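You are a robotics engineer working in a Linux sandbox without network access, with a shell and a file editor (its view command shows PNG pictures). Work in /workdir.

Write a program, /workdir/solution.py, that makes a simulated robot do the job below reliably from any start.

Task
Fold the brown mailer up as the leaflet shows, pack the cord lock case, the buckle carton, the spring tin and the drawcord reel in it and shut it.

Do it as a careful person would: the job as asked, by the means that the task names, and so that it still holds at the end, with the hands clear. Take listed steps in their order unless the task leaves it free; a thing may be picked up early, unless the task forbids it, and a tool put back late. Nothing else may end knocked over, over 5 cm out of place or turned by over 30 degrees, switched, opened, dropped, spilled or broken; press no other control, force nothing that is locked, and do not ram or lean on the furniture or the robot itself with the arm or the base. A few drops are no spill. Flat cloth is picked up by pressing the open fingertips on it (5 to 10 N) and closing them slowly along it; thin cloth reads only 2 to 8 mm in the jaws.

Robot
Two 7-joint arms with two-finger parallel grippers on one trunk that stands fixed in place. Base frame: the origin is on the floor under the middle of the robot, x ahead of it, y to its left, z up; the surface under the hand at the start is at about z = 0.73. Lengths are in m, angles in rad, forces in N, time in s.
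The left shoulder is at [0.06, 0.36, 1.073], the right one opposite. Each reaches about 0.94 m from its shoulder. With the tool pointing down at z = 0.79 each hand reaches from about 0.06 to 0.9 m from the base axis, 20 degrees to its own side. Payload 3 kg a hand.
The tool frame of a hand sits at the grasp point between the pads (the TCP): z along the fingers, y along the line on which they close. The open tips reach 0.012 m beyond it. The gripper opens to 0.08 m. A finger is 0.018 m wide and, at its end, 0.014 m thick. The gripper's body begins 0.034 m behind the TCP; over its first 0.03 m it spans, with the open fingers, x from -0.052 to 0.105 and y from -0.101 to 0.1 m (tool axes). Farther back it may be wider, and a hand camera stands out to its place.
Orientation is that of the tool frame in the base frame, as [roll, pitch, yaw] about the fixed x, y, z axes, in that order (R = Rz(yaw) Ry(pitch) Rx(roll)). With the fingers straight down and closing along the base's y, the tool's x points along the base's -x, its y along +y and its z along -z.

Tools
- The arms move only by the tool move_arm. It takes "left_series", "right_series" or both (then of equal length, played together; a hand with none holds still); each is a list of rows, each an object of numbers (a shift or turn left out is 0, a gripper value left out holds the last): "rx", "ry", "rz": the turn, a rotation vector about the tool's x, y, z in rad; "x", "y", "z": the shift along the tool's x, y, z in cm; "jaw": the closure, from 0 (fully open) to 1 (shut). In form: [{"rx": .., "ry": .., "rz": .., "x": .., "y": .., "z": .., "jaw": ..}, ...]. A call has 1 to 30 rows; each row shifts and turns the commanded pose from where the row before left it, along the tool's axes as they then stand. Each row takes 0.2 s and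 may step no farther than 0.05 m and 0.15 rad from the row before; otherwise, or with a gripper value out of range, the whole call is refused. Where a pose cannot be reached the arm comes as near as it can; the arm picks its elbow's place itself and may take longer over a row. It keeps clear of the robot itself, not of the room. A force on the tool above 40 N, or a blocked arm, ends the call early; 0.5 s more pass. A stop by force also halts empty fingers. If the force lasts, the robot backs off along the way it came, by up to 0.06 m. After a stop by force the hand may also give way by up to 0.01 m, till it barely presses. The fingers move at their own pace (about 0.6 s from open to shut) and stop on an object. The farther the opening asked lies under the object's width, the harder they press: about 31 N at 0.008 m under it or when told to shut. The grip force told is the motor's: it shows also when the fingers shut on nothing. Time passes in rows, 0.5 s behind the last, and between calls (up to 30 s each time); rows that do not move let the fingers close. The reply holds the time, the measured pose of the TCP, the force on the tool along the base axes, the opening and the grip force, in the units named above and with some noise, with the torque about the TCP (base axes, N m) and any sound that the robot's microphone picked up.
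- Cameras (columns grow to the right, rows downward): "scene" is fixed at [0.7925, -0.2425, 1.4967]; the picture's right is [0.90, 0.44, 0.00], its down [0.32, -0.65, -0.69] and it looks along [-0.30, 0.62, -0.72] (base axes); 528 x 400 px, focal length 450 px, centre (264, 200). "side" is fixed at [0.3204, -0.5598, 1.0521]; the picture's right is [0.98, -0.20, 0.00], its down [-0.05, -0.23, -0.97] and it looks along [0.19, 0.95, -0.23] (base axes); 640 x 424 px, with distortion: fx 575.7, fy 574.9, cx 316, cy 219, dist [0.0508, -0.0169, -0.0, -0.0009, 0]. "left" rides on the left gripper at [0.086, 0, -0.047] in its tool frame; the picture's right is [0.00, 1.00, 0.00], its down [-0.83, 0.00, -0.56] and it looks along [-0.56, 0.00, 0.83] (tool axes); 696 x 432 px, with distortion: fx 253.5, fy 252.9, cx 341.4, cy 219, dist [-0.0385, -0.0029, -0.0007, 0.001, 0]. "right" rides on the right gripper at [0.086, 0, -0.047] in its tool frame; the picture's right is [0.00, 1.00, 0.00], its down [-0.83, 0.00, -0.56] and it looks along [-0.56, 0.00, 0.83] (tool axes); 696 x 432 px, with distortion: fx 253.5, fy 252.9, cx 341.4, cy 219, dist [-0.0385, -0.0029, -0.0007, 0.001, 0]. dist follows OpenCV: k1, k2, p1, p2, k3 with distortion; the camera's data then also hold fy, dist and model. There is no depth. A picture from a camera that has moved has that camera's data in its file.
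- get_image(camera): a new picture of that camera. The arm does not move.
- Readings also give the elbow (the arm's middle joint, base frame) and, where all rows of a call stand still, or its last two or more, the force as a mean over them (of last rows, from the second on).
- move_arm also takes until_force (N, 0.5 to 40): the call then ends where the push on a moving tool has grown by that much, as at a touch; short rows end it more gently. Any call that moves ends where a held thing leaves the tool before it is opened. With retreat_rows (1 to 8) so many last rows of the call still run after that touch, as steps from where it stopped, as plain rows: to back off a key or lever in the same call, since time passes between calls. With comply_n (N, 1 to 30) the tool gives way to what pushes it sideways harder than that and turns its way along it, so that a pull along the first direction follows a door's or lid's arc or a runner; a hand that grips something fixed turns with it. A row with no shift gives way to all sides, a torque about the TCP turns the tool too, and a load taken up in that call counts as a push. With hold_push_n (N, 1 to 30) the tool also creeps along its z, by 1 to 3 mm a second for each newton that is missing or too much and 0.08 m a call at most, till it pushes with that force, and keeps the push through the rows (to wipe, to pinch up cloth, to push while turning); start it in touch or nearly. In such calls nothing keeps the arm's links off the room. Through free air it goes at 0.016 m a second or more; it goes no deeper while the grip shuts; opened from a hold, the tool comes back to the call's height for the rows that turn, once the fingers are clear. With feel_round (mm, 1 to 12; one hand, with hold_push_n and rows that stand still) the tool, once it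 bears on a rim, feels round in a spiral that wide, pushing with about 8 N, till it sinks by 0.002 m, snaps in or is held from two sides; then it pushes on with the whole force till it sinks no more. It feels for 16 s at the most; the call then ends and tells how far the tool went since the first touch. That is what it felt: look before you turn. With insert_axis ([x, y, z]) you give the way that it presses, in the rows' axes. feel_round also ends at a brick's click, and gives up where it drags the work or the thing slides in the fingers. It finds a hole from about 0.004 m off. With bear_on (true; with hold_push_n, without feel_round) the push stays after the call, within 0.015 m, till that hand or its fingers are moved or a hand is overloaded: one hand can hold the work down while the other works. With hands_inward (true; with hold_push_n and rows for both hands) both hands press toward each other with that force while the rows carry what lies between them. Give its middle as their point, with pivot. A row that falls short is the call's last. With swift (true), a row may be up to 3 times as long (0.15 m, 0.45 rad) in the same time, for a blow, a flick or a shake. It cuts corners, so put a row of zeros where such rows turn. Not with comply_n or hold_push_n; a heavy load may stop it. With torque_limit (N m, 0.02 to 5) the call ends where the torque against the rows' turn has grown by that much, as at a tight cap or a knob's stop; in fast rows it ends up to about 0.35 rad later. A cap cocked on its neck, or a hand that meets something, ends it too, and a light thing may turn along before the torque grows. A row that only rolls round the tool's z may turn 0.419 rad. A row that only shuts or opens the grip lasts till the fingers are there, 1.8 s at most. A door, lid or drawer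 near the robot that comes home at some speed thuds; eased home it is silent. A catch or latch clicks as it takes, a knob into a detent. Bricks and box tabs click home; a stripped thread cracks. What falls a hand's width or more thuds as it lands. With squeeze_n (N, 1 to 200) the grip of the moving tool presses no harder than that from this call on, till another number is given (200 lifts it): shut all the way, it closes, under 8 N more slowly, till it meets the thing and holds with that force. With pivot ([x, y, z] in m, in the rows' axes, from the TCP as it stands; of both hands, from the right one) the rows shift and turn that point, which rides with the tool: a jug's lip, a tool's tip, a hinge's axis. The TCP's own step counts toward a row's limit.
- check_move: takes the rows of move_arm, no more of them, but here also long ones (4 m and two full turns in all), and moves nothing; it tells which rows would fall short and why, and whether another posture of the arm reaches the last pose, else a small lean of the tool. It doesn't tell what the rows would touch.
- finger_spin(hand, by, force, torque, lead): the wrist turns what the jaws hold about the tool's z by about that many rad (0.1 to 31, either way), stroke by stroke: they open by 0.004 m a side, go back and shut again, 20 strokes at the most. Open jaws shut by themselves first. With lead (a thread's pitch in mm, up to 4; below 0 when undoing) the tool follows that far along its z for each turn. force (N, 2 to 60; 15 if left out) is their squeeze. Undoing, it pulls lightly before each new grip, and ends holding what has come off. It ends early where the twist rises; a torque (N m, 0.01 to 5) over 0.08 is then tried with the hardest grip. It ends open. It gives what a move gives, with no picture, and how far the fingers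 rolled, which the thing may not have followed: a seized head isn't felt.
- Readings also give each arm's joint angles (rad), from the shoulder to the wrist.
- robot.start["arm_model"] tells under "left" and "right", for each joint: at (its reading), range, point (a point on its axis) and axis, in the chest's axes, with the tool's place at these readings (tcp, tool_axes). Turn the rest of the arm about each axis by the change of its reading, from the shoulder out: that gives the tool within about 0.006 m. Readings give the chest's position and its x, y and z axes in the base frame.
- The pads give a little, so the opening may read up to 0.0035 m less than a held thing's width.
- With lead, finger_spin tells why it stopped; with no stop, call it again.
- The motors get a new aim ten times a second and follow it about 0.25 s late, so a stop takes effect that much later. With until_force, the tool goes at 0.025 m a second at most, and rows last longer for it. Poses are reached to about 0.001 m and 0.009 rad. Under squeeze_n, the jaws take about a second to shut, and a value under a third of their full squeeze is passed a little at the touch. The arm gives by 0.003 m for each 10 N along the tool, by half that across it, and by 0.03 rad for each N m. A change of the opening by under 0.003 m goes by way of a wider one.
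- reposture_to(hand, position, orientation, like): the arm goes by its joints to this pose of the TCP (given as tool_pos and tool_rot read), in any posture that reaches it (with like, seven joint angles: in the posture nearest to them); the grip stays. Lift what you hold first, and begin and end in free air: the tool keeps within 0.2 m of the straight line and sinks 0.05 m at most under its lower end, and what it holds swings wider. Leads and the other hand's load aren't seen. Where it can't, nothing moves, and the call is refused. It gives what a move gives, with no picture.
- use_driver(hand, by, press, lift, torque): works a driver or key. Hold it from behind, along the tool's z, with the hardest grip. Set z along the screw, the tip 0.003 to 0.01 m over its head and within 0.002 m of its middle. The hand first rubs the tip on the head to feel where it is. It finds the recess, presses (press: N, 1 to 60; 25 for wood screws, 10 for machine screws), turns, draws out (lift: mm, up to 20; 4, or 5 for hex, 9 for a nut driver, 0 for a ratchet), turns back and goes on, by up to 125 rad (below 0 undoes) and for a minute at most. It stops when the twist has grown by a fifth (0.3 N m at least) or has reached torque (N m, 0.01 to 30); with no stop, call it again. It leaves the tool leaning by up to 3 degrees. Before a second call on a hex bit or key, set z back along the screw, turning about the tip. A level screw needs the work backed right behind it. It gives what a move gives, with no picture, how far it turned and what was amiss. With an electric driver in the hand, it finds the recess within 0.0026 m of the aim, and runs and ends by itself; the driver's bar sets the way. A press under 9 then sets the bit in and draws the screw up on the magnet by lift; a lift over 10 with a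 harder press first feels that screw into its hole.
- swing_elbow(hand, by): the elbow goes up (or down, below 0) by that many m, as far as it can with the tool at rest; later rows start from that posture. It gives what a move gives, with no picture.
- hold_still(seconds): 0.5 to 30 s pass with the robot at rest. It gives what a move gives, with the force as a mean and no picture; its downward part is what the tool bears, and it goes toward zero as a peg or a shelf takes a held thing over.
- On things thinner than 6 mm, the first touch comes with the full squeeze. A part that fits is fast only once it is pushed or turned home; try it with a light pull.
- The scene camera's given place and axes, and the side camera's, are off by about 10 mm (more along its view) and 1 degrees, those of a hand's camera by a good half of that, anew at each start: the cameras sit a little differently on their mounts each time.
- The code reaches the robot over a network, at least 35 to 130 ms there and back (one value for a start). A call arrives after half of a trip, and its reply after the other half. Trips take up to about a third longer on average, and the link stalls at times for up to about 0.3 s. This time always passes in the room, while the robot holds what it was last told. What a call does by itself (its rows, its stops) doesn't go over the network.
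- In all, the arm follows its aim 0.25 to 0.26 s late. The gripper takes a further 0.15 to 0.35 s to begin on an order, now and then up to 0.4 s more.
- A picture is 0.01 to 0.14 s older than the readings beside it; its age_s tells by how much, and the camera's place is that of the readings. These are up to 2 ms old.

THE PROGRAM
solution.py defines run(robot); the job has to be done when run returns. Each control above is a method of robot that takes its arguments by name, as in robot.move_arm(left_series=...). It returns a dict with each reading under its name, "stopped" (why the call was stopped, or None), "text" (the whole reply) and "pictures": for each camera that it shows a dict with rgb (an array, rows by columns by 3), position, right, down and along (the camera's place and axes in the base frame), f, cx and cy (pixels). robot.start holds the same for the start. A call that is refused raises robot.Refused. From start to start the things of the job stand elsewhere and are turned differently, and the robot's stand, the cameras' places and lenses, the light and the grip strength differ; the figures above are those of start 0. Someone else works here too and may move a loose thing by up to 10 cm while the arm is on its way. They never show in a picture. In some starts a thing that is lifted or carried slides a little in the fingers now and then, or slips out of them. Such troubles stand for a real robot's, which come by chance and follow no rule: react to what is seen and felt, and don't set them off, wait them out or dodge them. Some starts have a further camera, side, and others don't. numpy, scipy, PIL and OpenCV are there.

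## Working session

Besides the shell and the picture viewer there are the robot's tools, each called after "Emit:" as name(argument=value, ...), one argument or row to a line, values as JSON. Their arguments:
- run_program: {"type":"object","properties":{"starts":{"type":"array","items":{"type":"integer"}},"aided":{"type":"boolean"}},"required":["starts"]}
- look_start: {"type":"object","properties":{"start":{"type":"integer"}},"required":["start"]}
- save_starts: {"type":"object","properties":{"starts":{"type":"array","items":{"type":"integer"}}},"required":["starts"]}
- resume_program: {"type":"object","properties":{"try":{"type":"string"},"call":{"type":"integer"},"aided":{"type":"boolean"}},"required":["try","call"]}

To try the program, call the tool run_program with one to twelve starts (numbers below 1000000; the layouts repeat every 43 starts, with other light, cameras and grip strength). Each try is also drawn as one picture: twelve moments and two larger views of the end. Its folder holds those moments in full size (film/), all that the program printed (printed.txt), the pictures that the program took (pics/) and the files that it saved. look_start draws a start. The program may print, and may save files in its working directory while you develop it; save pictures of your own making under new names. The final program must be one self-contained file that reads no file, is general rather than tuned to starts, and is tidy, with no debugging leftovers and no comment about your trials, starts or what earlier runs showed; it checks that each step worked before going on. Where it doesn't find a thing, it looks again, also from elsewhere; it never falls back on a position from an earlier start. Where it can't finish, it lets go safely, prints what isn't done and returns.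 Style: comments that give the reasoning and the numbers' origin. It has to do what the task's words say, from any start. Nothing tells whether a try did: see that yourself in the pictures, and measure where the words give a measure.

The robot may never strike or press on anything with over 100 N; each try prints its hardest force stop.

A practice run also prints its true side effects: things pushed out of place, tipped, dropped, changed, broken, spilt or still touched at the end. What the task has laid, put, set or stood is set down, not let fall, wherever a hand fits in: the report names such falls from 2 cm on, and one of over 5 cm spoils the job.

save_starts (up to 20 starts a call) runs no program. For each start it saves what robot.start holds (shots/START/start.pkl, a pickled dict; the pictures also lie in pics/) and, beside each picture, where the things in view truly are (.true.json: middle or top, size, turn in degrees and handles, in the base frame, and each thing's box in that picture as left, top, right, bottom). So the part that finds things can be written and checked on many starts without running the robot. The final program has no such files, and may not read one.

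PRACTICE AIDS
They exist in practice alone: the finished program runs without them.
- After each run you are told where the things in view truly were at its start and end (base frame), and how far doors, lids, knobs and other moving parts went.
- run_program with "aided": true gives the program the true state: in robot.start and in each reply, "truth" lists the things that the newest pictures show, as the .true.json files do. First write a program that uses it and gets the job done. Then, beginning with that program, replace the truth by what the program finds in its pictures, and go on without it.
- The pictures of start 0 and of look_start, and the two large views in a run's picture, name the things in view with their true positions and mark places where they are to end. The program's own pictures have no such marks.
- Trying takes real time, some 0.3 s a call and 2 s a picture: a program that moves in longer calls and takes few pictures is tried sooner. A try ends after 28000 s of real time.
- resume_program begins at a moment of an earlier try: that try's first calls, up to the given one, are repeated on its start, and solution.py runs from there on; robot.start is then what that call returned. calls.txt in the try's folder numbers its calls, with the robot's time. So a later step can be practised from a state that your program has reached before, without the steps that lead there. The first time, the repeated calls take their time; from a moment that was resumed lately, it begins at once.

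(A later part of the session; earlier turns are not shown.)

```bash
cd /workdir; sed -n 340,670p src/g_fold.py; cat src/h_run.py
```

```text
def raise_flap(bot, hand):
    """The other hand lifts the mailer by 85 mm; this one gets under the side flap, which rises on it as the
    mailer comes down again, and pushes it upright."""
    def holder_at(lift):
        # Aloft, the back wall is let lean back, or the base would hang down.
        return lid_grip(holder, np.interp(lift, [0, 40], [78, 70]), lift)

    holder, side = OTHER[hand], SIDE[hand]
    lifts = vec(85, 80, 73, 65, 55, 45, 35, 25, 15, 7, 0, -3.5)
    heights = np.maximum(0, 0.92 * lifts)
    ramp = [moved(flap_ramp(np.degrees(np.arcsin((heights[0] - z) / 122)), 29, -15), 3, 0, z) for z in heights]
    under = [moved(ramp[0], 28, 0, 40), moved(ramp[0], 28), ramp[0]]
    up = [flap_ramp(a, 35) for a in (44, 50, 56)] + [flap_peg(95 + 98 * cos(a), HALF_CARD + 98 * sin(a), 35, 0, -28)
                                                    for a in range(64, 95, 6)]
    bot.approach(hand, on_side(side, [moved(under[0], z=30)] + under + ramp[::3] + up[::2]))
    bot.go(holder, [holder_at(z) for z in (3, 20, 85)], step=20, turn=0.1)
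    try:
        bot.go(hand, on_side(side, under), step=18)
        bot.together({holder: [holder_at(z) for z in lifts], hand: on_side(side, ramp)}, step=12)
    except Trouble:
        # What is held aloft is set down before it is let go of.
        bot.go(holder, [holder_at(0)], step=12, again=0)
        raise
    bot.go(hand, on_side(side, up), step=12)
    bot.wait(2)
    bot.go(hand, on_side(side, up[::-2] + [moved(up[0], 30)]), step=30)
    bot.rise(hand)
    bot.check(hand, {f'{hand} outer wall': (46, 30, 70)})
    still_pinched(bot, holder)


def prepare_side(bot, hand):
    """Folds in the ears of this hand's side, and leaves the side flap resting half raised."""
    holder = OTHER[hand]
    if bot.state.get(f'{hand} outer wall', 0) > 28:
        return
    hold_lid(bot, holder)
    fold_ears(bot, hand)
    raise_flap(bot, hand)
    # If the lid has slid in the jaws, it is taken anew for the next step.
    if np.abs(bot.to_frame(holder, (vec(bot.state['x'], bot.state['y'], TABLE), np.eye(3)))[0]).max() > 5:
        bot.release(holder)


# ---------------------------------------------------------------- rolling the side walls in

def straddle(pad, z, opening, y=-12):
    """The jaws across the side wall, the inner pad at x = pad and the fingertips at z."""
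    return vec(pad + opening / 2, y, z + TIP), down(-Y), opening


def corner_grip(x, y, z, opening, turn, tilt=0, roll=0):
    """The jaws aslant across the front corner, given by the outer finger's pad."""
    out, along = rot(Z, -turn) @ X, rot(Z, -turn) @ Y
    return touching(vec(x, y, z), lean(out, tilt) @ lean(-along, roll) @ down(-along), (0, -opening / 2, TIP), opening)


def flap_upright(bot, hand):
    """Waypoints from beside the resting flap till it stands nearly upright, with the hand turning meanwhile."""
    # The ears press the flap down as their walls are set upright. At 14 degrees the fingertips graze the table.
    angle = bot.state[f'{hand} outer wall']
    angle = 14 if angle < 36 else min(angle - 13, 50)
    ramp = [flap_ramp(a, np.interp(a, [25, 45], [25, 35])) for a in np.linspace(angle, 60, 5)]
    return [moved(ramp[0], 25, 0, 40), moved(ramp[0], 25)] + ramp + [flap_peg(135, 91, 35, 30, -25)]


def wall_angles(hand, *angles):
    return dict(zip((f'{hand} outer wall', f'{hand} wall top', f'{hand} inner wall'), angles))


def is_curled(bot, hand):
    """Whether the flap has been rolled before and has sprung back."""
    return f'{hand} inner wall' in bot.state


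def push_curled(bot, hand, y):
    """The outer finger pushes a curled flap upright; the inner one then comes over its end and presses it down."""
    way = [straddle(*p, y) for p in ((76, 90, 80), (76, 30, 80), (48, 40, 80), (30, 48, 80), (17, 52, 80),
                                     (47, 52, 50), (47, 44, 50), (47, 35, 50))]
    bot.approach(hand, on_side(SIDE[hand], way))
    bot.go(hand, on_side(SIDE[hand], way[1:5]), step=10)
    bot.go(hand, on_side(SIDE[hand], way[5:6] * 4 + way[6:]), step=5)


def hold_front_upright(bot, hand, tilt):
    angle = bot.state['front']
    pinch(bot, hand, on_side(SIDE[hand], [front_grip(angle, 0, 50, 100, 66, tilt), front_grip(angle, x=66, tilt=tilt)]),
          'front wall')
    bot.go(hand, on_side(SIDE[hand], [front_grip(90, -3.5, x=66, tilt=tilt)] * 2), step=2)
    bot.expect({'front': 89})


def seat_wall(bot, hand, y):
    """Closes the jaws on the doubled wall and presses its top down with the palm till both tabs click home."""
    def both_pads(z, opening, x=90):
        return straddle(x - opening / 2, z, opening, y)

    def go(way, **options):
        bot.go(hand, on_side(SIDE[hand], way), **options)

    bot.clicks = 0
    go([straddle(*p, y) for p in ((52, 33, 45), (57, 28, 40), (62, 24, 35), (67, 22, 30), (72, 22, 24), (78, 22, 18))], step=4)
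    go([both_pads(20, 14, 88)] * 2, step=6)
    # The wall is three cards thick, 9.4 mm. A hard grip would pry its top up.
    bot.holding[hand] = 'side wall'
    bot.grip(hand, 0, squeeze=10)
    if bot.width(hand) > 20:
        raise Trouble(f'the {hand} inner wall is jammed')
    if bot.holding[OTHER[hand]] == 'lid':
        # The front ear props the wall's top up unless the front wall is upright. The back ear is now
        # clamped in the doubled wall, so the other hand is free to change over.
        bot.expect({**wall_angles(hand, 90, 85, 95), 'front': 83, 'back': 87, 'lid': 3})
        hold_front_upright(bot, OTHER[hand], 12)
    # The tabs slip into their slots only while the wall is held loosely.
    for light in (9, 7, 4):
        bot.grip(hand, light)
        go([both_pads(12, light)], step=3)
        go([both_pads(9, light)] * 2, step=3)
        go([both_pads(9, 14)] * 3)
        go([straddle(70, 9, 30, y)] * 2 + [straddle(70, 25, 30, y)])
        if bot.clicks >= 2:
            break
        go([both_pads(20, 14, 88)] * 2, step=6)
        bot.grip(hand, 0)
    bot.release(hand)
    bot.rise(hand)
    # Where clicks were missed, the look has to tell.
    if bot.clicks < 2:
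        bot.check(hand, wall_angles(hand, (90, 80, 100), (86, 60, 120), (94, 60, 130)))
    bot.settle({**wall_angles(hand, 90, 88, 92), f'{hand} front ear': 90, f'{hand} back ear': 90})
    bot.look([hand])


def roll_wall(bot, hand, fold, y):
    """Lets fold() put the flap over the ears, then seats it. Let go of too soon, a flap springs back curled."""
    try:
        if is_curled(bot, hand):
            push_curled(bot, hand, y)
        else:
            fold(bot)
        seat_wall(bot, hand, y)
    except Trouble:
        if is_curled(bot, hand):
            bot.expect({**wall_angles(hand, 42, 52, 62), **({'front': 68, 'back': 70} if hand == 'right' else {})})
        raise


def fold_right_flap(bot):
    """The ears fit under the wall's top only if the front and back walls stand upright. The left hand sets the
    back wall so; the right catches the front wall with its outer finger while the inner one folds the flap over."""
    up = flap_upright(bot, 'right') + [flap_peg(*p) for p in ((128, 93, 35, 60, -25), (120, 94, 32, 90, -28),
                                                              (107, 95, 26, 110, -30), (95, 96, 18, 125, -34))]
    catch = [corner_grip(120, -78, 76, 56, 55, 20, 4)] + [
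        corner_grip(*p, 66, 70, 23, 12) for p in ((110, -90, 68), (100, -92, 58), (92, -90, 49), (92, -74, 49), (92, -54.5, 49))]
    fold = [corner_grip(*p) for p in ((93, -54, 48, 64, 60, 18, 12), (94, -53.5, 47, 60, 50, 11, 12), (95, -52.5, 43, 56, 43, 4, 8))]
    square = [corner_grip(*p) for p in ((97, -53, 42, 54, 25), (98, -50, 42, 52, 10), (98, -40, 40, 50, 0), (97, -22, 35, 50, 0))]
    bot.approach('right', up + catch + fold + square)
    bot.go('right', up[1:] + catch[:2], step=11)
    bot.go('left', [lid_grip('left', 92, -6, bend=-1)], step=8)
    bot.go('right', catch[2:], step=8)
    bot.expect(wall_angles('right', 90, 90, 30))
    bot.go('right', fold, step=5, turn=0.08)
    bot.go('right', square, step=6, turn=0.1)


def fold_left_flap(bot):
    """The outer finger pushes the flap over, the inner one draws its end down inside."""
    up = flap_upright(bot, 'left') + [flap_peg(*p) for p in ((128, 93, 35, 60, -20), (120, 94, 32, 90, -12),
                                                             (107, 95, 26, 90, -12), (95, 96, 18, 90, -12))]
    over = [straddle(*p) for p in ((90, 98, 50), (72, 88, 50), (60, 76, 50), (50, 63, 55))]
    inside = [straddle(*p) for p in ((48, 50, 55), (47, 44, 50), (47, 35, 50))]
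    bot.approach('left', on_side(-1, up + over + inside))
    bot.go('left', on_side(-1, up[1:]), step=12)
    bot.expect(wall_angles('left', 90, 90, 30))
    bot.go('left', on_side(-1, over), step=8)
    bot.go('left', on_side(-1, inside), step=5)


def roll_right(bot):
    if 'right inner wall' not in bot.settled:
        hold_lid(bot, 'left')
        if is_curled(bot, 'right'):
            bot.go('left', [lid_grip('left', 92, -6, bend=-1)], step=8)
            bot.expect({'back': 87, 'lid': 3})
        roll_wall(bot, 'right', fold_right_flap, -22)


def roll_left(bot):
    """The right wall now keeps the back wall up."""
    if 'left inner wall' not in bot.settled:
        bot.release('left')
        bring(bot, bot.place)
        hold_front_upright(bot, 'right', 25)
        roll_wall(bot, 'left', fold_left_flap, -12)
    bot.settle({'front': 89, 'base': 0})
    bot.park('right')


# ---------------------------------------------------------------- shutting the lid

def sideways(tilt=75):
    return lean(X, tilt) @ down(-X)


def hold_ledge(bot, hand):
    """Lays both fingers on a side wall's top (61 mm high) and presses with about 20 N. They spread as wide as
    that side's wing allows, so that the mailer cannot swivel."""
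    y, opening = (-1, 76) if f'{hand} wing' in bot.settled else (-17, 50)

    def ledge(z):
        return touching(vec(91, y, 61 + z), sideways(79), (-9, 0, TIP), opening)

    if bot.holding.get(hand) == 'ledge':
        return
    way = on_side(SIDE[hand], [moved(ledge(30), 50), ledge(12), ledge(0), ledge(-8)])
    bot.approach(hand, way)
    bot.holding[hand] = 'ledge'
    bot.go(hand, way[1:3], step=25)
    bot.go(hand, way[3:] * 2, step=3)


def turn_tuck(bot, most, lid_rest):
    """The left hand pinches the tuck and turns it about its crease, while the lid gives way backward."""
    def grip(lid, tuck, out=0, opening=None):
        R, Q = lean(X, 55) @ down(-X), rot(X, lid + tuck)
        return vec(0, 55.5, 59.5) + rot(X, lid) @ Z * 107.6 + Q @ (vec(62, 0, 35) - out * R[:, 2]), Q @ R, opening

    hold_ledge(bot, 'right')
    start = bot.state['back'] + bot.state['lid'] - 90, bot.state.get('tuck', 0)
    bent, rest = (-12, most), (lid_rest - 5, 50)
    pinch(bot, 'left', on_side(-1, [grip(*start, 50, 50), grip(*start), grip(*bent), grip(*rest, 60)]), 'tuck')
    bot.go('left', on_side(-1, [grip(*angles) for angles in
                                [*np.linspace(start, bent, 12), *[bent] * 4, *np.linspace(bent, rest, 7)]]))
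    bot.grip('left', 24)
    bot.go('left', on_side(-1, [grip(*rest, 60)]))
    del bot.holding['left']
    bot.rise('left')
    bot.expect({'lid': lid_rest})
    bot.check('left', {'tuck': (46, 30, 70)})


def bend_tuck(bot):
    if bot.state.get('tuck', 0) < 30:
        bring(bot, bot.place)
        turn_tuck(bot, 100, 4)


def bend_wing(bot, hand):
    """A finger pushes the wing round from behind; the jaws then squeeze it flat on the lid, so that it rests at 93."""
    def push(angle):
        opening, reach = np.interp(angle, [30, 70, 90, 135], [10, 40, 40, 28]), np.interp(angle, [60, 90, 135], [40, 27, 32])
        # The front finger pushes first, with its outer face; from 90 degrees on it pulls with its pad.
        spot = (9, -opening / 2 - np.interp(angle, [70, 90], [13.5, 0]), TIP)
        return touching(vec(82, 55.5, 120) + rot(Z, -angle) @ vec(reach, HALF_CARD, 0), sideways(), spot, opening)

    def go(way, **options):
        bot.go(hand, on_side(SIDE[hand], way), **options)

    if bot.state.get(f'{hand} wing', 0) > 84:
        return
    bring(bot, bot.place)
    hold_ledge(bot, OTHER[hand])
    behind = moved(push(-12), y=22)
    bot.approach(hand, on_side(SIDE[hand], [moved(behind, 40), behind, push(50), push(135)]))
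    go([behind])
    go([push(a) for a in range(0, 91, 10)], step=8)
    go([push(a) for a in range(99, 136, 9)], step=6)
    (x, _, z), R, _ = moved(push(135), -3)
    go([(vec(x, 51, z), R, 18), (vec(x, 53, z), R, 10)])
    go([(vec(x, 54, z), R, 3)] * 6)
    go([(vec(x, 45, z), R, 50)] * 3 + [(vec(x + 90, 45, z), R, 50)])
    bot.rise(hand)
    bot.check(hand, {f'{hand} wing': (95, 84, 115)})
    bot.settle({f'{hand} wing': 95})


def shut_lid(bot):
    """The right hand's open jaws stand like a roof over the lid's front edge: the rear finger presses the lid
    down while the front one steers the tuck in behind the front wall."""
    def on_lid(slope):
        point = vec(68, 55.5, 59.5) + rot(X, -slope) @ vec(0, -90, HALF_CARD)
        return touching(point, sideways(), (-9, -13.5, TIP), 0)

    def roof(slope, tuck, tilt):
        """The front pad on the tuck, 30 mm from its crease; opened so far that the rear fingertip meets the lid.
        As the push grows, the back wall gives way by 4.5 mm."""
        hinge, lid = vec(0, np.interp(tuck, [56, 98], [55.5, 60]), 59.5), rot(X, -slope)
        point = hinge + lid @ (-107.6 * Y + rot(X, tuck) @ vec(0, -30, HALF_CARD))
        opening = min(80, (HALF_CARD - (point - hinge) @ lid[:, 2]) / (rot(X, tilt)[:, 1] @ lid[:, 2]))
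        return touching(point, lean(-Y, tilt) @ down(X), (0, opening / 2, TIP), opening)

    def flat(y, z, opening):
        """Upright, given by the rear pad."""
        return touching(vec(0, y, z), down(X), (0, -opening / 2, TIP), opening)

    if bot.state['lid'] < 18:
        bring(bot, bot.place)
    elif 40 < bot.state['lid'] < 70:
        # The tuck has missed and the lid has sprung back part way. The wings leave room for a turn to 90 degrees.
        turn_tuck(bot, 90, 27)
    hold_ledge(bot, 'left')
    bot.release('right')
    if bot.state['lid'] < 18:
        # The lid is first pushed down from behind, so that it rests leaning forward.
        bot.approach('right', [moved(on_lid(98), 60), on_lid(98), on_lid(30)])
        bot.go('right', [on_lid(98)])
        bot.go('right', [on_lid(a) for a in range(90, 29, -5)], step=10)
        bot.go('right', [on_lid(a) for a in range(40, 71, 10)] + [moved(on_lid(70), 40, 0, 30)])
        bot.expect({'lid': 27})
    if bot.state['lid'] < 70:
        way = [roof(*r) for r in ((56, 46, 5), (48, 48, 5), (43, 56, 5), (40, 70, 5), (37, 85, 6), (35, 98, 7),
                                  (33, 110, 8), (29, 110, 11), (24, 108, 14), (20, 104, 16))]
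        bot.approach('right', [moved(way[0], z=30)] + way)
        bot.go('right', way, step=5)
        # The rear finger keeps the lid down while the front one rises clear of the front wall.
        p, R, opening = way[-1]
        _, y, z = p + R @ vec(0, -opening / 2, TIP)
        bot.go('right', [flat(y, z - 2, opening + 4), flat(y, 64, opening + 8)], step=4, turn=0.06)
        bot.go('right', [flat(y, 100, 0), flat(-35, 100, 0), flat(-35, 80, 0)], step=15)
    else:
        bot.approach('right', [flat(-35, 110, 0), flat(-35, 60, 0)])
    bot.go('right', [flat(-35, 59.5, 0)] * 2, step=4)
    bot.wait(2)
    bot.rise('right')
    bot.release('left')
    bot.rise('left')
    bot.expect({'lid': 90, 'tuck': 90})
    bot.look_from_both_sides()
    if abs(bot.state['lid'] - 90) > 6:
        raise Trouble('the lid has not stayed shut')


# ---------------------------------------------------------------- the job

STEPS = [('finding the things', survey),
         ('making room', make_room),
         ('raising the front wall', raise_front),
         ('bending the back crease', tip_up_base),
         ('raising the back wall', raise_back),
         ('folding in the left ears', lambda bot: prepare_side(bot, 'left')),
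         ('folding in the right ears', lambda bot: prepare_side(bot, 'right')),
         ('rolling in the right wall', roll_right),
         ('rolling in the left wall', roll_left),
         *[(f'packing the {name}', lambda bot, name=name: pack(bot, name)) for name in PACKING],
         ('bending the tuck', bend_tuck),
         ('bending the left wing', lambda bot: bend_wing(bot, 'left')),
         ('bending the right wing', lambda bot: bend_wing(bot, 'right')),
         ('shutting the lid', shut_lid)]
ATTEMPTS = 4


def achieve(bot, name, step):
    """Tries a step till its checks pass; before each new attempt the hands let go and the mailer is found anew."""
    for attempt in range(ATTEMPTS):
        try:
            if attempt and bot.place:
                bot.look_from_both_sides()
            step(bot)
            return True
        except (Trouble, bot.robot.Refused) as trouble:
            print(f'{name}: {trouble}')
            bot.let_go()
    return False


def run(robot):
    bot = Bot(robot)
    for number, (name, step) in enumerate(STEPS):
        if not achieve(bot, name, step):
            print('Not done:', ', '.join(name for name, _ in STEPS[number:]))
            return
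    print('The mailer is folded, packed and shut.')
```

```bash
cd /workdir; cat src/f_items.py src/c_find.py
```

```text
# ---------------------------------------------------------------- handling the items
# The left hand does this, since the items lie on its side. A grasp is given in the item's
# frame (x along its length) as the tool's axes and the width that the jaws will read.

GRASP_HEIGHT = 11 + TIP  # the fingertips reach halfway down an item
CARRY_HEIGHT = 45 + TIP  # it is carried 12 mm above the others, so that it has not far to fall


def grasp_pose(item, grasp, height):
    """A leaning hand aims its fingertips at the item, not its TCP."""
    R = rot(Z, item['yaw']) @ grasp[0]
    return vec(item['x'] - 18 * R[0, 2], item['y'] - 18 * R[1, 2], TABLE + height), R


def at_item(bot, item, grasp, height):
    """The waypoint, in the left hand's frame of work, that has this grasp over the item."""
    return bot.to_frame('left', grasp_pose(item, grasp, height))


def reach_of(name):
    length, width, _ = ITEMS[name]
    return length / 2 if is_round(name) else np.hypot(length, width) / 2


def outline_of(name, item):
    length, width, _ = ITEMS[name]
    angles = np.arange(0, 360, 15)
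    ring = np.column_stack([cos(angles), sin(angles), 0 * angles])
    ring = ring if is_round(name) else ring / np.abs(ring).max(1, keepdims=True)
    return (ring * vec(length, width, 0) / 2) @ rot(Z, item['yaw']).T + vec(item['x'], item['y'], TABLE + 20)


def grasp_margin(bot, name, grasp):
    """How much room the hand has at this grasp: from the wall, the leaflet, the mailer, the other items
    and the end of its reach (the wrist, 215 mm behind the TCP, gets 790 mm from the shoulder)."""
    p, R = grasp_pose(bot.items[name], grasp, GRASP_HEIGHT)
    balls = hand_balls(p[None], R[None])
    body = balls[0][:, 3:], balls[1][3:]
    around = np.vstack([outline_of(other, place) for other, place in bot.items.items() if other != name]
                       + [in_room(EDGE_POINTS, bot.state)])
    margin = min(bot.room.clearance(body)[0], gap(body, (around, vec(0)))[0],
                 765 - np.hypot(*(p - 215 * R[:, 2] - bot.arm['left'].points[0])[:2]))
    x, y, _ = np.abs((around - p) @ upright(R)).T
    # The fingers stand 8 mm off the item and are 13.5 mm thick; 5 mm from them is as good as 10 from a wall.
    return min(margin, 5 + np.maximum(x - 9, y - grasp[1] / 2 - 21.5).min())


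def plain_grasps(name):
    """Upright, across the length: the way the item goes into the mailer."""
    return [(down(rot(Z, turn) @ Y), ITEMS[name][0]) for turn in range(0, 360, 30 if is_round(name) else 180)]


def awkward_grasps(name):
    """Also across the width, askew (the jaws turn the item straight) and leaning."""
    length, width, _ = ITEMS[name]
    turns = range(0, 360, 15) if is_round(name) else [t + d for t in range(0, 360, 90) for d in (0, -15, 15)]
    return [(rot(Z, turn) @ lean(Y, tilt) @ down(Y), length if abs(cos(turn)) > 0.7 else width)
            for turn in turns for tilt in (0, -15, 15, -30, 28)]


def pick(bot, name, grasps, onward):
    """Takes the item with the grasp that suits both it and the way onward(grasp); returns that grasp."""
    def way(grasp):
        item = bot.items[name]
        clear = {**item, 'x': min(item['x'], 740), 'y': min(item['y'], bot.room.wall - 130)}  # where the hand can turn
        return [at_item(bot, place, grasp, z) for place, z in
                ((clear, 150), (item, 130), (item, GRASP_HEIGHT), (item, CARRY_HEIGHT), (clear, CARRY_HEIGHT))] + onward(grasp)

    def effort(grasp):
        return max(0, 15 - grasp_margin(bot, name, grasp)) + 4 * np.linalg.norm(grasp[0][:2, 2])

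    bot.release('left')
    for _ in range(3):
        grasp = min(sorted(grasps, key=effort)[:6], key=lambda grasp: effort(grasp) + bot.plan('left', way(grasp))[1])
        bot.clear_for('left', way(grasp))
        bot.swing('left', way(grasp))
        bot.go('left', [(*w, min(80, grasp[1] + 16)) for w in way(grasp)[:2]])
        # A last look from close by, since someone may have moved it.
        was = bot.items[name]
        if not bot.spot(name, [bot.shot('left')], (was['x'] - 110, was['x'] + 110, was['y'] - 110, was['y'] + 110)):
            del bot.items[name]
            raise Trouble(f'the {name} is no longer there')
        item = bot.items[name]
        item['yaw'] = was['yaw'] + wrap(2 * (item['yaw'] - was['yaw'])) / 2
        if near(was, item, 15, 15):
            break
    else:
        raise Trouble(f'the {name} does not stay put')
    above, low, *lifted = way(grasp)[1:5]
    bot.go('left', [above, moved(low, z=30)])
    bot.go('left', [low], step=8, again=0)
    bot.grip('left', 0)
    if abs(bot.width('left') - grasp[1]) > 6:
        raise Trouble(f'the {name} is not in the jaws')
    bot.go('left', lifted, step=18)
    return grasp


def still_held(bot, name, grasp):
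    if abs(bot.width('left') - grasp[1]) > 6:
        raise Trouble(f'the {name} has slipped out')


def swept_by_blank(bot):
    """Level points that the blank passes over on its way to the place of work."""
    if bot.state.get('back', 0) > 40:
        return in_room(EDGE_POINTS, bot.state)[:, :2]
    places = carry_places(bot.state, bot.first_place) + carry_places(bot.first_place, bot.place)
    points = [in_room(EDGE_POINTS, place)[::6, :2] for place in places]
    # The camera of the hand that holds the lid down comes low beside it.
    return np.vstack(points + [vec(bot.first_place['x'] + 165, bot.first_place['y'] + 190)])


def badly_placed(bot, name, swept):
    item = bot.items[name]
    return (np.hypot(*(swept - (item['x'], item['y'])).T).min() < reach_of(name) + 8
            or max(grasp_margin(bot, name, grasp) for grasp in plain_grasps(name)) < 8)


def free_spot(bot, name, swept):
    """A place with room all round, where the item can lie with its length ahead."""
    def worth(spot):
        others = [distance(spot, item) for other, item in bot.items.items() if other != name]
        clear = np.hypot(*(swept - (spot['x'], spot['y'])).T).min()
        return min(others + [115, 2 * clear]) - 0.03 * distance(spot, bot.items[name])

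    room = bot.room
    return max(({'x': x, 'y': y, 'yaw': 0} for x in np.arange(max(room.edge + 50, 380), 760, 15)
                for y in np.arange(bot.place['y'] + 200, room.wall - 124, 15)
                if x < room.foot(y + vec(-50, 0, 50)).min() - 100), key=worth)


def shift_item(bot, name, swept):
    """Sets the item down in a free place."""
    spot = free_spot(bot, name, swept)

    def onward(grasp):
        item = bot.items[name]
        ahead = np.degrees(np.arctan2(grasp[0][1, 1], grasp[0][0, 1]))
        askew = wrap(4 * ahead) / 4
        yaw = item['yaw'] + wrap(2 * (-(ahead if is_round(name) else askew) - item['yaw'])) / 2
        return [at_item(bot, {**spot, 'yaw': yaw}, grasp, z) for z in (CARRY_HEIGHT, GRASP_HEIGHT + 1)]

    bot.set_frame('left', ROOM)
    grasp = pick(bot, name, awkward_grasps(name), onward)
    way = onward(grasp)
    bot.go('left', way[:-1], step=35)
    bot.go('left', way[-1:], step=9, again=0)
    still_held(bot, name, grasp)
    bot.grip('left', min(80, grasp[1] + 14))
    bot.rise('left')
    bot.items[name] = spot


def find_missing(bot, names):
    for name in names:
        if name not in bot.items:
            bot.search(name)


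def make_room(bot):
    """Moves the items that lie where the blank is to go, or where they are hard to grasp."""
    find_missing(bot, ITEMS)
    swept = swept_by_blank(bot)
    for name in ITEMS:
        if badly_placed(bot, name, swept):
            shift_item(bot, name, swept)


# Two rows, seen from the front wall. The upright lid keeps the hand from the back row, so an item for it is set
# down in the middle and pushed. name: where it is set down, and the fingers' x, y and opening as they push it.
PACKING = {'spring tin': ((33, -4), [(33, -38, 14), (33, -32, 14), (47, -3, 14)]),
           'cord lock case': ((-22, -6), [(-22, -41, 20), (-22, -3, 20)]),
           'buckle carton': ((23, -23), [(-26, -23, 0), (-5, -23, 0)]),
           'drawcord reel': ((-33, -23), [])}


def fingers(x, y, z, opening=None):
    """Upright in the mailer, closing along its length; z is the fingertips' height."""
    return vec(x, y, z + TIP), down(-Y), opening


def put_in(bot, name, x, y):
    def onward(grasp):
        # Round the lid's left wing, then over the wall (61 mm) in front of the lid.
        p, R = at_item(bot, bot.items[name], grasp, CARRY_HEIGHT)
        return [(vec(-270, np.clip(p[1], -60, 120), p[2]), R), fingers(-270, -22, 45), fingers(-160, -22, 45),
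                fingers(-160, -22, 85), fingers(x, -22, 85), fingers(x, y, 66), fingers(x, y, 30), fingers(x, y, 18)]

    bring(bot, bot.place)
    find_missing(bot, [name])
    if max(grasp_margin(bot, name, grasp) for grasp in plain_grasps(name)) < 3:
        shift_item(bot, name, swept_by_blank(bot))
    bot.set_frame('left', bot.state)
    grasp = pick(bot, name, plain_grasps(name), onward)
    way = onward(grasp)
    del bot.items[name]
    bot.go('left', way[:-2], step=35)
    # The hand's body clears the walls by 3 mm with the fingertips at 18; the item is then 4 mm above the base.
    bot.go('left', way[-2:], step=9, again=0)
    still_held(bot, name, grasp)
    bot.grip('left', grasp[1] + 6)
    bot.packed.append(name)


def pack(bot, name):
    (x, y), pushes = PACKING[name]
    if name in bot.packed:
        bot.approach('left', [fingers(x, -22, 90)])
    else:
        put_in(bot, name, x, y)
    # The fingertips pass over the item at 32 and push it at 18.
    way = [fingers(x, y, 32)]
    if pushes:
        way += [fingers(*pushes[0][:2], 32, pushes[0][2])] * 3 + [fingers(*p[:2], 18, p[2]) for p in pushes]
    bot.go('left', way, step=12)
    p, R = bot.pose('left')
    bot.go('left', [(p + vec(0, -3, 15), R), (vec(p[0], -22, 90), R), (vec(p[0], -30, bot.high), R)])
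    bot.look(['left'])


# name: (length, width, height); a round thing has no turn to find.
ITEMS = {'spring tin': (41, 41, 20), 'cord lock case': (64, 44, 22),
         'buckle carton': (62, 40, 21), 'drawcord reel': (42, 42, 21)}
GRID = 1.5


def is_round(name):
    return ITEMS[name][0] == ITEMS[name][1]


def item_looks(name, shot):
    """What tells the item from the table: an image, the height at which the pattern lies, and the least score."""
    if name == 'drawcord reel':
        return np.clip(shot.rosy - 0.3, 0, 0.4) / 0.4, 11, 0.35
    if name == 'spring tin':
        return np.clip(-shot.yellow - 0.15, 0, 0.3) / 0.3, 10, 0.35
    if name == 'cord lock case':
        return np.clip(shot.rosy, -0.1, 0.2) * (np.abs(shot.yellow) < 0.4) / 0.2, 13, 0.15
    return shot.light, 21, 0.08


def item_pattern(name, yaw):
    """A pattern that sums to nought; its positive and negative parts each weigh one."""
    span = np.arange(-33, 34) * GRID
    u = np.abs(span[:, None] * cos(yaw) + span * sin(yaw))
    v = np.abs(span * cos(yaw) - span[:, None] * sin(yaw))
    length, width, _ = ITEMS[name]
    # Distance outside the item's outline.
    out = np.hypot(u, v) - length / 2 if is_round(name) else np.maximum(u - length / 2, v - width / 2)
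    if is_round(name):
        return blur(np.float32((out < 0) / (out < 0).sum() - (out > 12) / (out > 12).sum()), 4)
    if name == 'cord lock case':
        # Two rows of three orange cord locks, 19 mm apart, in a bluish rim.
        high = np.minimum(np.hypot(u, v - 9.5), np.hypot(u - 19, v - 9.5)) < 7
        low = (out > -3) & (out < 4)
    else:
        # A white margin between the darker print and the shade round the carton.
        high = (out < 0) & (out > -6)
        low = ((out > 0) & (out < 7)) | ((u < 22) & (v < 11))
    return blur(np.float32(high / high.sum() - low / low.sum()), 0.7)


def find_item(name, shot, room, state, area):
    """The item's x, y, yaw and score within area = (x from, x to, y from, y to), or None."""
    image, height, least = item_looks(name, shot)
    xs, ys = (np.arange(low - 33 * GRID, high + 34 * GRID, GRID) for low, high in (area[:2], area[2:]))
    view, seen = shot.from_above(np.float32(image), xs, ys, height)
    # The mailer, the leaflet and the table's edge would mislead, and so would the two bright round things.
    seen &= ~shot.on_mailer(state, xs, ys, height) & (xs[:, None] < room.foot(ys) + 20) & (xs[:, None] > room.edge + 5)
    if is_round(name):
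        view = cv2.morphologyEx(view, cv2.MORPH_CLOSE, np.ones((13, 13)))  # fills in the white label
    else:
        bright = np.float32((shot.rosy > 0.5) | (shot.yellow < -0.35))
        seen &= blur(shot.from_above(bright, xs, ys, height)[0], 4) < 0.08
    seen = np.float32(seen)
    # What isn't seen takes the shade of its surroundings.
    view = view * seen + (1 - seen) * blur(view * seen, 8) / np.maximum(blur(seen, 8), 1e-4)
    possible = (cv2.blur(seen, (31, 31)) > 0.85) & room.on_table(xs[:, None], ys, 5)
    yaws = [0] if is_round(name) else np.arange(0, 180, 6)
    scores = np.array([cv2.matchTemplate(view, item_pattern(name, yaw), cv2.TM_CCORR) for yaw in yaws])
    scores *= possible[33:-33, 33:-33]
    k, row, column = np.unravel_index(np.argmax(scores), scores.shape)
    best = scores[k, row, column]
    if best < least:
        return None
    # The middle of the peak is steadier than its top.
    turns = np.arange(-3, 4) if len(yaws) > 1 else np.zeros(1, int)
    near = np.pad(scores, ((0, 0), (5, 5), (5, 5)))[(k + turns) % len(yaws), row:row + 11, column:column + 11]
    weights = np.maximum(near - 0.85 * best, 0)
    dk, dr, dc = ((weights * (i - i.mean())).sum() / weights.sum() for i in np.indices(near.shape))
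    return {'x': xs[row + 33] + dr * GRID, 'y': ys[column + 33] + dc * GRID, 'yaw': 6 * (k + dk), 'score': best}


class Room:
    """What bounds the free table: its front edge, the wall on the left and the leaflet at the back."""

    XS, YS = np.arange(150, 1050, 2.0), np.arange(-450, 850, 2.0)

    def __init__(self, shots, blank):
        xs, ys = self.XS, self.YS
        # The floor is darker than the table, and the wall throws a dark seam some 22 mm before its face.
        ahead = np.hstack([s[:, np.abs(ys - blank['y']) < 350] for s in self.slopes(shots, 0)])
        self.edge = self.line(ahead, xs, 150, blank['x'])
        across = np.vstack([-s[np.abs(xs - self.edge - 200) < 180] for s in self.slopes(shots, 1)])
        self.wall = self.line(across.T, ys, blank['y'] + 250, 850) + 22
        self.feet = self.leaflet_foot(shots, blank)
        # The leaflet is 265 mm high and leans back by 0.6 of its height.
        self.leaflet = np.array([(x + 0.6 * z + 15, y, TABLE + z) for x, y in zip(self.feet[::20], ys[::20])
                                 if x < xs[-1] for z in range(25, 266, 40)]).reshape(-1, 3)

    def slopes(self, shots, axis):
        """Each shot's change of brightness along the axis; NaN where there is card or no view."""
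        for shot in shots:
            light, seen = shot.from_above(shot.light, self.XS, self.YS)
            bare = seen & (shot.from_above(shot.brown, self.XS, self.YS)[0] < 0.5)
            bare = cv2.erode(np.uint8(bare), np.ones((9, 9))) > 0
            yield np.where(bare, np.gradient(blur(light, 1.5), axis=axis), np.nan)

    @staticmethod
    def line(values, places, low, high):
        """The place between low and high where the values are high all along; rows are places."""
        counted = np.isfinite(values).sum(1) > 40
        typical = np.zeros(len(places))
        typical[counted] = np.nanmedian(values[counted], axis=1)
        return float(places[np.argmax(typical * (places > low) * (places < high))])

    def leaflet_foot(self, shots, blank):
        """For each y, where the leaflet stands: 30 mm before the nearest of its brown drawings."""
        xs, ys = self.XS, self.YS
        drawn = np.zeros((len(xs), len(ys)), bool)
        for shot in shots:
            brown, seen = shot.from_above(shot.brown * (shot.rosy > 0.05), xs, ys)
            patches = np.uint8(seen & (brown > 0.7) & ~shot.on_mailer(blank, xs, ys, 0, 15))
            drawn |= cv2.morphologyEx(patches, cv2.MORPH_OPEN, np.ones((13, 13))) > 0
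        drawn &= (xs[:, None] > self.edge + 370) & (ys > self.wall - 720) & (ys < self.wall - 30)
        nearest = np.float32(np.where(drawn.any(0), xs[drawn.argmax(0)] - 30, xs[-1]))
        # The sheet goes on between the drawings and 50 mm beyond them; to the right stands another like it.
        feet = cv2.erode(nearest[None], np.ones((1, 51)))[0]
        right = ys < self.wall - 560
        feet[right] = np.minimum(feet[right], feet[~right][:75].min())
        return feet

    def foot(self, y):
        return np.interp(y, self.YS, self.feet)

    def on_table(self, x, y, margin):
        return (x > self.edge + margin) & (x < self.foot(y) - margin) & (y < self.wall - margin)

    def clearance(self, balls):
        """The least distance to the wall or the leaflet, for each set of balls."""
        centres, radii = balls
        least = (self.wall - centres[:, :, 1] - radii).min(1)
        return np.minimum(least, gap(balls, (self.leaflet, vec(15)))) if len(self.leaflet) else least
```

```bash
cd /workdir; cat src/b_see.py; cat dev/build.sh dev/ov.sh dev/p.sh dev/all.sh; cat dev/mock2.py
```

```text
# ---------------------------------------------------------------- seeing

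CORNERS, EDGE_POINTS = panel_points(), panel_points(spacing=5)
PANEL_ENDS = np.cumsum([len(corners) for corners in CORNERS.values()])[:-1]


def sample(image, uv):
    uv = np.asarray(uv, np.float32)
    return cv2.remap(image, uv[..., 0], uv[..., 1], cv2.INTER_LINEAR, borderValue=0)


def blur(image, sigma):
    return cv2.GaussianBlur(image, (0, 0), sigma)


class Shot:
    """A hand camera's picture, freed of distortion, with its colours told against the table's."""

    def __init__(self, picture, mount, hiding=()):
        # mount: the camera's offset from its given place (3 shifts, 3 turns); calibration updates it.
        self.mount = mount
        self.place = np.array(picture['position']) * 1000
        self.axes = np.column_stack([picture[k] for k in ('right', 'down', 'along')])
        self.f = vec(picture['f'], picture.get('fy', picture['f']))
        self.centre = vec(picture['cx'], picture['cy'])
        K = np.array([[self.f[0], 0, self.centre[0]], [0, self.f[1], self.centre[1]], [0, 0, 1]])
        rgb = cv2.undistort(np.float32(picture['rgb']), K, np.array(picture.get('dist', np.zeros(5)), float))
        self.known = np.float32(rgb.sum(2) > 0)
        for centre, radius in hiding:
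            self.hide(centre, radius)
        # Log colour ratios are the same in sun and shade. Most of a picture is grey table or wall,
        # so its 35th percentile of yellowness is the colour cast.
        red, green, blue = np.moveaxis(np.log(blur(rgb, 0.7) + 4), 2, 0)
        self.light = (red + green + blue) / 3
        yellow, rosy = (red + green) / 2 - blue, red - green
        cast = np.percentile(yellow[self.known > 0], 35)
        self.yellow = yellow - cast
        self.rosy = rosy - np.median(rosy[np.abs(self.yellow) < 0.05])
        # The card is 0.30 yellower than the table and 0.16 rosier; red and orange things are far rosier.
        self.brown = np.float32(np.clip((self.yellow - 0.05) / 0.2, 0, 1) * (self.rosy < 0.42))
        self.votes = cv2.resize((2 * self.brown - 1) * self.known, None, fx=0.5, fy=0.5, interpolation=cv2.INTER_AREA)

    def local(self, points):
        turn = Rotation.from_rotvec(np.radians(self.mount[3:])).as_matrix()
        return ((points - self.place) @ self.axes - self.mount[:3]) @ turn

    def pixels(self, points):
        q = self.local(points)
        return self.centre + self.f * q[..., :2] / np.maximum(q[..., 2:], 10)

    def hide(self, centre, radius):
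        """Marks what a ball of the robot covers as unknown."""
        q = self.local(centre)
        if q[2] > radius / 2:
            across = unit(np.cross(q, X))
            angles = np.arange(0, 360, 30)[:, None]
            rim = q + radius * (cos(angles) * across + sin(angles) * np.cross(unit(q), across))
            uv = self.centre + self.f * rim[:, :2] / np.maximum(rim[:, 2:], 5)
            cv2.fillConvexPoly(self.known, cv2.convexHull(np.int32(uv)), 0)

    def from_above(self, image, xs, ys, height=0.0):
        """The image laid on a level grid (rows x, columns y), and where on it anything was seen."""
        grid = np.stack(np.broadcast_arrays(xs[:, None], ys, TABLE + height), 2)
        uv = self.pixels(grid)
        return sample(image, uv), (sample(self.known, uv) > 0.99) & (self.local(grid)[..., 2] > 10)

    def silhouette(self, corners, scale):
        """The mailer's silhouette, from its corners in the base frame, at `scale` times the picture's size."""
        mask = np.zeros([int(n * scale) for n in self.known.shape], np.uint8)
        uv = np.int32(np.round(16 * ((self.pixels(corners) + 0.5) * scale - 0.5)))
        for panel in np.split(uv, PANEL_ENDS):
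            for face in np.split(panel, 2):
                cv2.fillPoly(mask, [face], 1, shift=4)
        return mask

    def on_mailer(self, state, xs, ys, height, margin=7):
        """Where on a level grid the picture shows the mailer, or lies within margin / 2 pixels of it."""
        mask = cv2.dilate(self.silhouette(in_room(CORNERS, state), 1), np.ones((margin, margin)))
        return self.from_above(np.float32(mask), xs, ys, height)[0] > 0.1

    def edge_gaps(self, state, reach):
        """For the model's edge points on its silhouette: which they are, their outward normals,
        how many pixels farther out the brown ends, and whether a clean edge was there at all."""
        drawn = np.float32(self.silhouette(in_room(CORNERS, state), 3))
        drawn = blur(cv2.resize(drawn, self.known.shape[::-1], interpolation=cv2.INTER_AREA), 1.0)
        uv = self.pixels(in_room(EDGE_POINTS, state))[None]
        normals = -np.column_stack([sample(cv2.Sobel(drawn, -1, *d), uv)[0] for d in ((1, 0), (0, 1))]) / 8
        slope = np.linalg.norm(normals, axis=1)
        which = np.flatnonzero((slope > 0.25) & (sample(drawn, uv)[0] < 0.8))
        if not len(which):
            return which, np.zeros((0, 2)), np.zeros(0), np.zeros(0, bool)
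        normals = normals[which] / slope[which, None]
        lines = uv[0, which, None] + np.arange(-reach, reach + 0.5)[:, None] * normals[:, None]
        model, seen = sample(drawn, lines), sample(self.brown, lines)
        usable = (sample(self.known, lines).min(1) > 0.99) & (model[:, 0] > 0.9) & (model[:, -1] < 0.1)
        inside, outside = seen[:, :1], seen[:, -1:]
        # The area under a step tells where the step is, whatever the blur.
        gaps = ((seen - outside) / np.maximum(inside - outside, 0.1) - model).sum(1)
        clean = (inside[:, 0] > 0.7) & (outside[:, 0] < 0.35)
        return which[usable], normals[usable], gaps[usable], clean[usable]


def overlap(shots, state):
    """Brown pixels inside the model's silhouette, less those that aren't brown."""
    corners = in_room(CORNERS, state)
    return sum(float(shot.votes[shot.silhouette(corners, 0.5) > 0].sum()) for shot in shots)


def rough_fit(shots, state, steps, halvings):
    """Climbs to the best overlap, one value at a time; steps gives each value's first step."""
    best = overlap(shots, state)
    for level in range(halvings):
        climbing = True
        while climbing:
            climbing = False
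            for key, step in steps.items():
                for change in (step / 2 ** level, -step / 2 ** level):
                    trial = {**state, key: state.get(key, 0) + change}
                    score = overlap(shots, trial)
                    if score > best + 1:
                        state, best, climbing = trial, score, True
                        break
    return state, best


def fine_fit(shots, state, spread, mounts=()):
    """Least squares on the silhouette's edges. spread: how far each free value may lie from the given one.

    The given camera mounts are fitted along with it. Returns the state and the share of the outline that fits.
    """
    keys, first, state = list(spread), dict(state), dict(state)
    # A hand camera sits some 6 mm and 0.6 degrees off its given place. The last unknown, in pixels,
    # is how much all brown edges seem to stand out.
    weight = 1 / np.r_[list(spread.values()), np.tile([6, 6, 6, 0.6, 0.6, 0.6], len(mounts)), 0.5]
    swell, share = 0.0, 0.0
    for reach in (9, 7, 5, 4, 4, 4):
        found = [shot.edge_gaps(state, reach) for shot in shots]

        def outward(trial):
            points = in_room(EDGE_POINTS, trial)
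            return np.concatenate([(shot.pixels(points[which]) * normals).sum(1)
                                   for shot, (which, normals, _, _) in zip(shots, found)])

        now = outward(state)
        if len(now) < 30:
            return state, 0.0
        columns = [(outward({**state, key: state.get(key, 0) + 0.1}) - now) / 0.1 for key in keys]
        for mount in mounts:
            for i in range(6):
                mount[i] += 0.1
                columns.append((outward(state) - now) / 0.1)
                mount[i] -= 0.1
        gaps, clean = (np.concatenate([f[i] for f in found]) for i in (2, 3))
        gaps = gaps - swell
        share = float(np.mean(clean & (np.abs(gaps) < 1.5)))
        trust = clean / np.sqrt(1 + (gaps / (reach / 4)) ** 2)
        off = np.r_[[state.get(key, 0) - first.get(key, 0) for key in keys], np.ravel(mounts), swell]
        J = np.vstack([np.column_stack(columns + [np.ones(len(now))]) * trust[:, None], np.diag(weight)])
        change = np.linalg.lstsq(J, np.r_[gaps * trust, -off * weight], rcond=None)[0]
        for key, d in zip(keys, change):
            state[key] = state.get(key, 0) + float(d)
        for i, mount in enumerate(mounts):
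            mount += change[len(keys) + 6 * i:][:6]
        swell += change[-1]
    return state, share


def find_blank(shots):
    """The flat blank's rough pose: the largest brown patch on the table, tried in every turn."""
    xs, ys = np.arange(50, 1000, 5.0), np.arange(-500, 800, 5.0)
    views = [shot.from_above(shot.brown, xs, ys) for shot in shots]
    brown = sum(view * seen for view, seen in views) / np.maximum(1, sum(seen * 1 for _, seen in views))
    count, _, stats, middles = cv2.connectedComponentsWithStats(np.uint8(brown > 0.5))
    if count < 2:
        return None
    column, row = middles[1 + np.argmax(stats[1:, cv2.CC_STAT_AREA])]
    # The blank's centre of area lies 54 mm from the base's middle, toward the lid.
    starts = [{'x': xs[0] + 5 * row + 54 * sin(yaw), 'y': ys[0] + 5 * column - 54 * cos(yaw), 'yaw': yaw}
              for yaw in range(-180, 180, 10)]
    starts.sort(key=lambda state: -overlap(shots, state))
    fits = [rough_fit(shots, state, {'x': 24, 'y': 24, 'yaw': 8}, 4) for state in starts[:4]]
    return max(fits, key=lambda fit: fit[1])[0]
#!/bin/bash
# [SLOW="{'expr':(chunk,[cams])}"] build.sh final | LAST AID ATTEMPTS [run step]
cd /workdir
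if [ "$1" = final ]; then cat src/[a-z]_*.py > solution.py; else
python3 - "$@" <<'P'
import sys,glob,os,pickle
a=sys.argv[1:]; t=open('dev/tail.py').read()
for k,v in dict(LAST=a[0],AID=a[1],ATTEMPTS=a[2],RESUME=repr((a[3],int(a[4]))) if len(a)>3 else 'None',SLOW=os.environ.get('SLOW','{}'),EXTRA=open(os.environ['EXTRA']).read() if 'EXTRA' in os.environ else '').items(): t=t.replace(f'__{k}__',v)
open('solution.py','w').write(''.join(open(f).read() for f in sorted(glob.glob('src/[a-z]_*.py')))+t)
if len(a)>3:
    L=pickle.load(open(f'runs/{a[3]}/log.pkl','rb')); n=len(open(f'runs/{a[3]}/calls.txt').read().strip().split('\n'))
    last=int([l for l in open(f'runs/{a[3]}/dbg.txt') if '=== end' in l][-1].split(']')[0][1:]); n=int(open(f'runs/{a[3]}/calls.txt').read().strip().split('\n')[-1].split()[0])
    print('resume at call',n-last+L['marks'][int(a[4])]['n'])
P
fi
python3 -m py_compile solution.py
#!/bin/bash
# overview of a batch: troubles, stops, notes
for d in /workdir/runs/$1*; do echo "--- $(basename $d) $(grep -m1 '] room' $d/dbg.txt | sed -E "s/np.float64//g; s/\{'left.*//; s/'//g; s/, yaw: -90//g" | cut -d' ' -f2-)"; awk '/===/{step=$3; if($3=="end")print substr($0,1,150); next} /^[a-zA-Z]|STOP|NOTE/{ if($0 ~ /heard: click, click.\]/) next; sub(/; the commanded pose.*/,""); sub(/\(the readings.*/,""); print "  " step": " substr($0,1,140)}' $d/dbg.txt; done
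#!/bin/bash
# p.sh run from to : compact log (no joints, no stale angles)
sed -n "/^\[$2\]/,/^\[$3\]/p" /workdir/runs/$1*/dbg.txt | sed -E 's/ q \[.*//; s/ [A-Za-z]+=-?[0-9]+\?//g; s/ +/ /g; s/\[ /[/g'
#!/bin/bash
cd /workdir/dev; python3 mock2.py $(seq 0 2 42) > /tmp/a.txt 2>&1 & python3 mock2.py $(seq 1 2 42) > /tmp/b.txt 2>&1; wait; cat /tmp/a.txt /tmp/b.txt | sort -n
"""kinematics-only check of src/ over the layouts: mock2.py [-v] starts..."""
import sys,glob,time,os
os.environ['OMP_NUM_THREADS']=os.environ['OPENBLAS_NUM_THREADS']='1'
from data import *
exec(compile(''.join(open(f).read() for f in sorted(glob.glob('/workdir/src/[a-z]_*.py'))),'/workdir/solution.py','exec'))
cv2.setNumThreads(1)
np.set_printoptions(precision=1,suppress=True,linewidth=200)
VERB='-v' in sys.argv
class Mock:
    class Refused(Exception): pass
    def __init__(s,n):
        s.st,s.T,s.m=load(n); st=s.st; s.arm={h:Arm(st['arm_model'][h],st['chest position'],st['chest axes']) for h in OTHER}
        s.q={h:np.array([st[h+'_joint angles']]) for h in OTHER}; s.w={h:.08 for h in OTHER}; s.t=0; s.cmd={h:[x[0] for x in s.arm[h].forward(s.q[h])[:2]] for h in OTHER}
        s.start=dict(st,**s.reply()); s.reset(); s.bot=None
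    def reset(s): s.near={}; s.g=s.c=999; s.cost=0; s.slack=9; s.jump=0; s.swung=0
    def reply(s):
        r=dict(stopped=None,text='click click',clock=s.t)
        for h,a in s.arm.items():
            p,R,_,_=a.forward(s.q[h]); r.update({h+'_tool_pos':p[0]/1000,h+'_tool_rot':Rotation.from_matrix(R[0]).as_euler('xyz'),h+'_ft_force':[0,0,0],h+'_width':s.w[h],h+'_joint angles':s.q[h][0]})
        return r
    def check(s):
        B={h:s.arm[h].balls(s.q[h]) for h in OTHER}; g=gap(B['left'],B['right'])[0]; c=min(s.bot.room.clearance(b)[0] for b in B.values())
        s.g=min(s.g,g); s.c=min(s.c,c); s.slack=min(s.slack,*[np.minimum(s.q[h]-a.low,a.high-s.q[h]).min() for h,a in s.arm.items()])
        if VERB and min(g,c)<0:
            f=sys._getframe(1)
            while f.f_code.co_name in('go','grip','shift','rise','together','move_arm','reposture_to','swing','approach'): f=f.f_back
            key=(f.f_code.co_name,f.f_lineno,'arm' if g<c else 'room'); b=B['left']; wl=s.bot.room.wall-b[0][0,:,1]-b[1]
            D=np.linalg.norm(B['left'][0][0][:,None]-B['right'][0][0],axis=2)-b[1][:,None]-b[1]
            if min(g,c)<s.near.get(key,(0,))[0]: s.near[key]=(round(min(g,c)),tuple(map(int,np.unravel_index(D.argmin(),D.shape))) if g<c else ('wall',int(wl.argmin()),round(wl.min())),s.q['left'][0],s.q['right'][0])
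    def move_arm(s,left_series=None,right_series=None,**kw):
        S={h:x for h,x in(('left',left_series),('right',right_series)) if x}
        for i in range(max(map(len,S.values()))):
            for h,x in S.items():
                row=x[i]; p,R=s.cmd[h]; d=np.array([row.get(c,0) for c in'xyz'])*10; rv=[row.get('r'+c,0) for c in'xyz']
                assert np.linalg.norm(d)<=50 and np.linalg.norm(rv)<=.15
                s.cmd[h]=p+R@d,R@Rotation.from_rotvec(rv).as_matrix(); q,_=s.arm[h].solve(s.q[h],*s.cmd[h],10); s.jump=max(s.jump,np.abs(q-s.q[h]).max()); s.q[h]=q
                if 'jaw' in row: s.w[h]=.08*(1-row['jaw'])
            s.t+=.2; s.check()
        s.t+=.6; return s.reply()
    def reposture_to(s,hand,position,orientation,like):
        s.cmd[hand]=np.array(position)*1000,Rotation.from_euler('xyz',orientation).as_matrix(); q0=s.q[hand]; q1,_=s.arm[hand].solve(np.array([like]),*s.cmd[hand],10)
        for u in np.linspace(0,1,12): s.q[hand]=q0+(q1-q0)*u; s.check()
        s.t+=3; s.cost=max(s.cost,s.bot.lastcost); return s.reply()
    def swing_elbow(s,hand,by):
        a=s.arm[hand]; s.swung+=1; h=lambda q:a.forward(q)[2][0,3,2]; h0=h(s.q[hand])
        for _ in range(60):
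            c=[a.solve(s.q[hand]+d*vec(.02,0,-.02,0,0,0,0),*s.cmd[hand],10)[0] for d in(1,-1)]; q=max(c,key=h)
            if h(q)<=h(s.q[hand]) or h(q)>h0+by*1000: break
            s.q[hand]=q
        return s.reply()
    def hold_still(s,seconds): s.t+=seconds; return s.reply()
_Bot=Bot
class Bot(_Bot):
    def plan(s,*a): r=super().plan(*a); s.lastcost=r[1]; return r
    def shot(s,hand,picture=None): return super().shot(hand,s.robot.st['pictures'][hand]) if s.robot.t==0 else s.first[hand]
    def look(s,hands,doubt=None):
        for h in hands: s.set_frame(h,s.state)
    def spot(s,name,shots,area):
        if name not in s.items: t=s.robot.T[name]; s.items[name]=dict(x=t['centre'][0]*1000,y=t['centre'][1]*1000,yaw=0 if is_round(name) else t['yaw'])
        return True
    def width(s,hand):
        f=sys._getframe(1); return f.f_locals['grasp'][1] if 'grasp' in f.f_locals else super().width(hand)
still_pinched=lambda *a:None
_shift=shift_item
def shift_item(bot,name,swept): bot.shifts+=name[0]; return _shift(bot,name,swept)
for n in [int(a) for a in sys.argv[1:] if a!='-v']:
    r=Mock(n); bot=r.bot=Bot(r); bot.first={h:bot.shot(h) for h in OTHER}; bot.shifts=''
    find_blank=lambda shots:r.m; fine_fit=lambda *a:(r.m,1); o=''; t0=time.time()
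    for i,(name,step) in enumerate(STEPS[:int(os.environ.get('LAST',99))+1]):
        r.reset(); t=r.t; c=time.time()
        try: step(bot)
        except Trouble as e:
            o+=f' !!{i} {e}'
            if VERB: print(bot.items,bot.room.wall,bot.room.edge); import traceback; print([(f.name,f.lineno) for f in traceback.extract_tb(e.__traceback__)],r.q)
            break
        for k,v in r.near.items(): print('     ',k,v)
        if VERB: print(i,name,f'sim {r.t-t:.0f} cpu {time.time()-c:.1f} cost {r.cost:.1f} gap {r.g:.0f} room {r.c:.0f} slack {r.slack:.2f} jump {r.jump:.2f}')
        bad=(f'c{r.cost:.0f}'*int(r.cost>10)+f'g{r.g:.0f}'*int(r.g<12)+f'r{r.c:.0f}'*int(r.c<5 and i>0)+f's{r.slack:.2f}'*int(r.slack<.03)+f'j{r.jump:.1f}'*int(r.jump>.6)+f'E{r.swung}'*int(r.swung>0))
        if bad: o+=f' {i}:{bad}'
    bot.place=bot.place or ROOM; bot.first_place=bot.first_place or ROOM; print(n,f"X{bot.first_place['x']:.0f}/{bot.place['x']:.0f} Y{bot.place['y']:.0f} sim {r.t:.0f} cpu {time.time()-t0:.0f} [{bot.shifts}]",getattr(bot,'info',''),o,flush=True)
```

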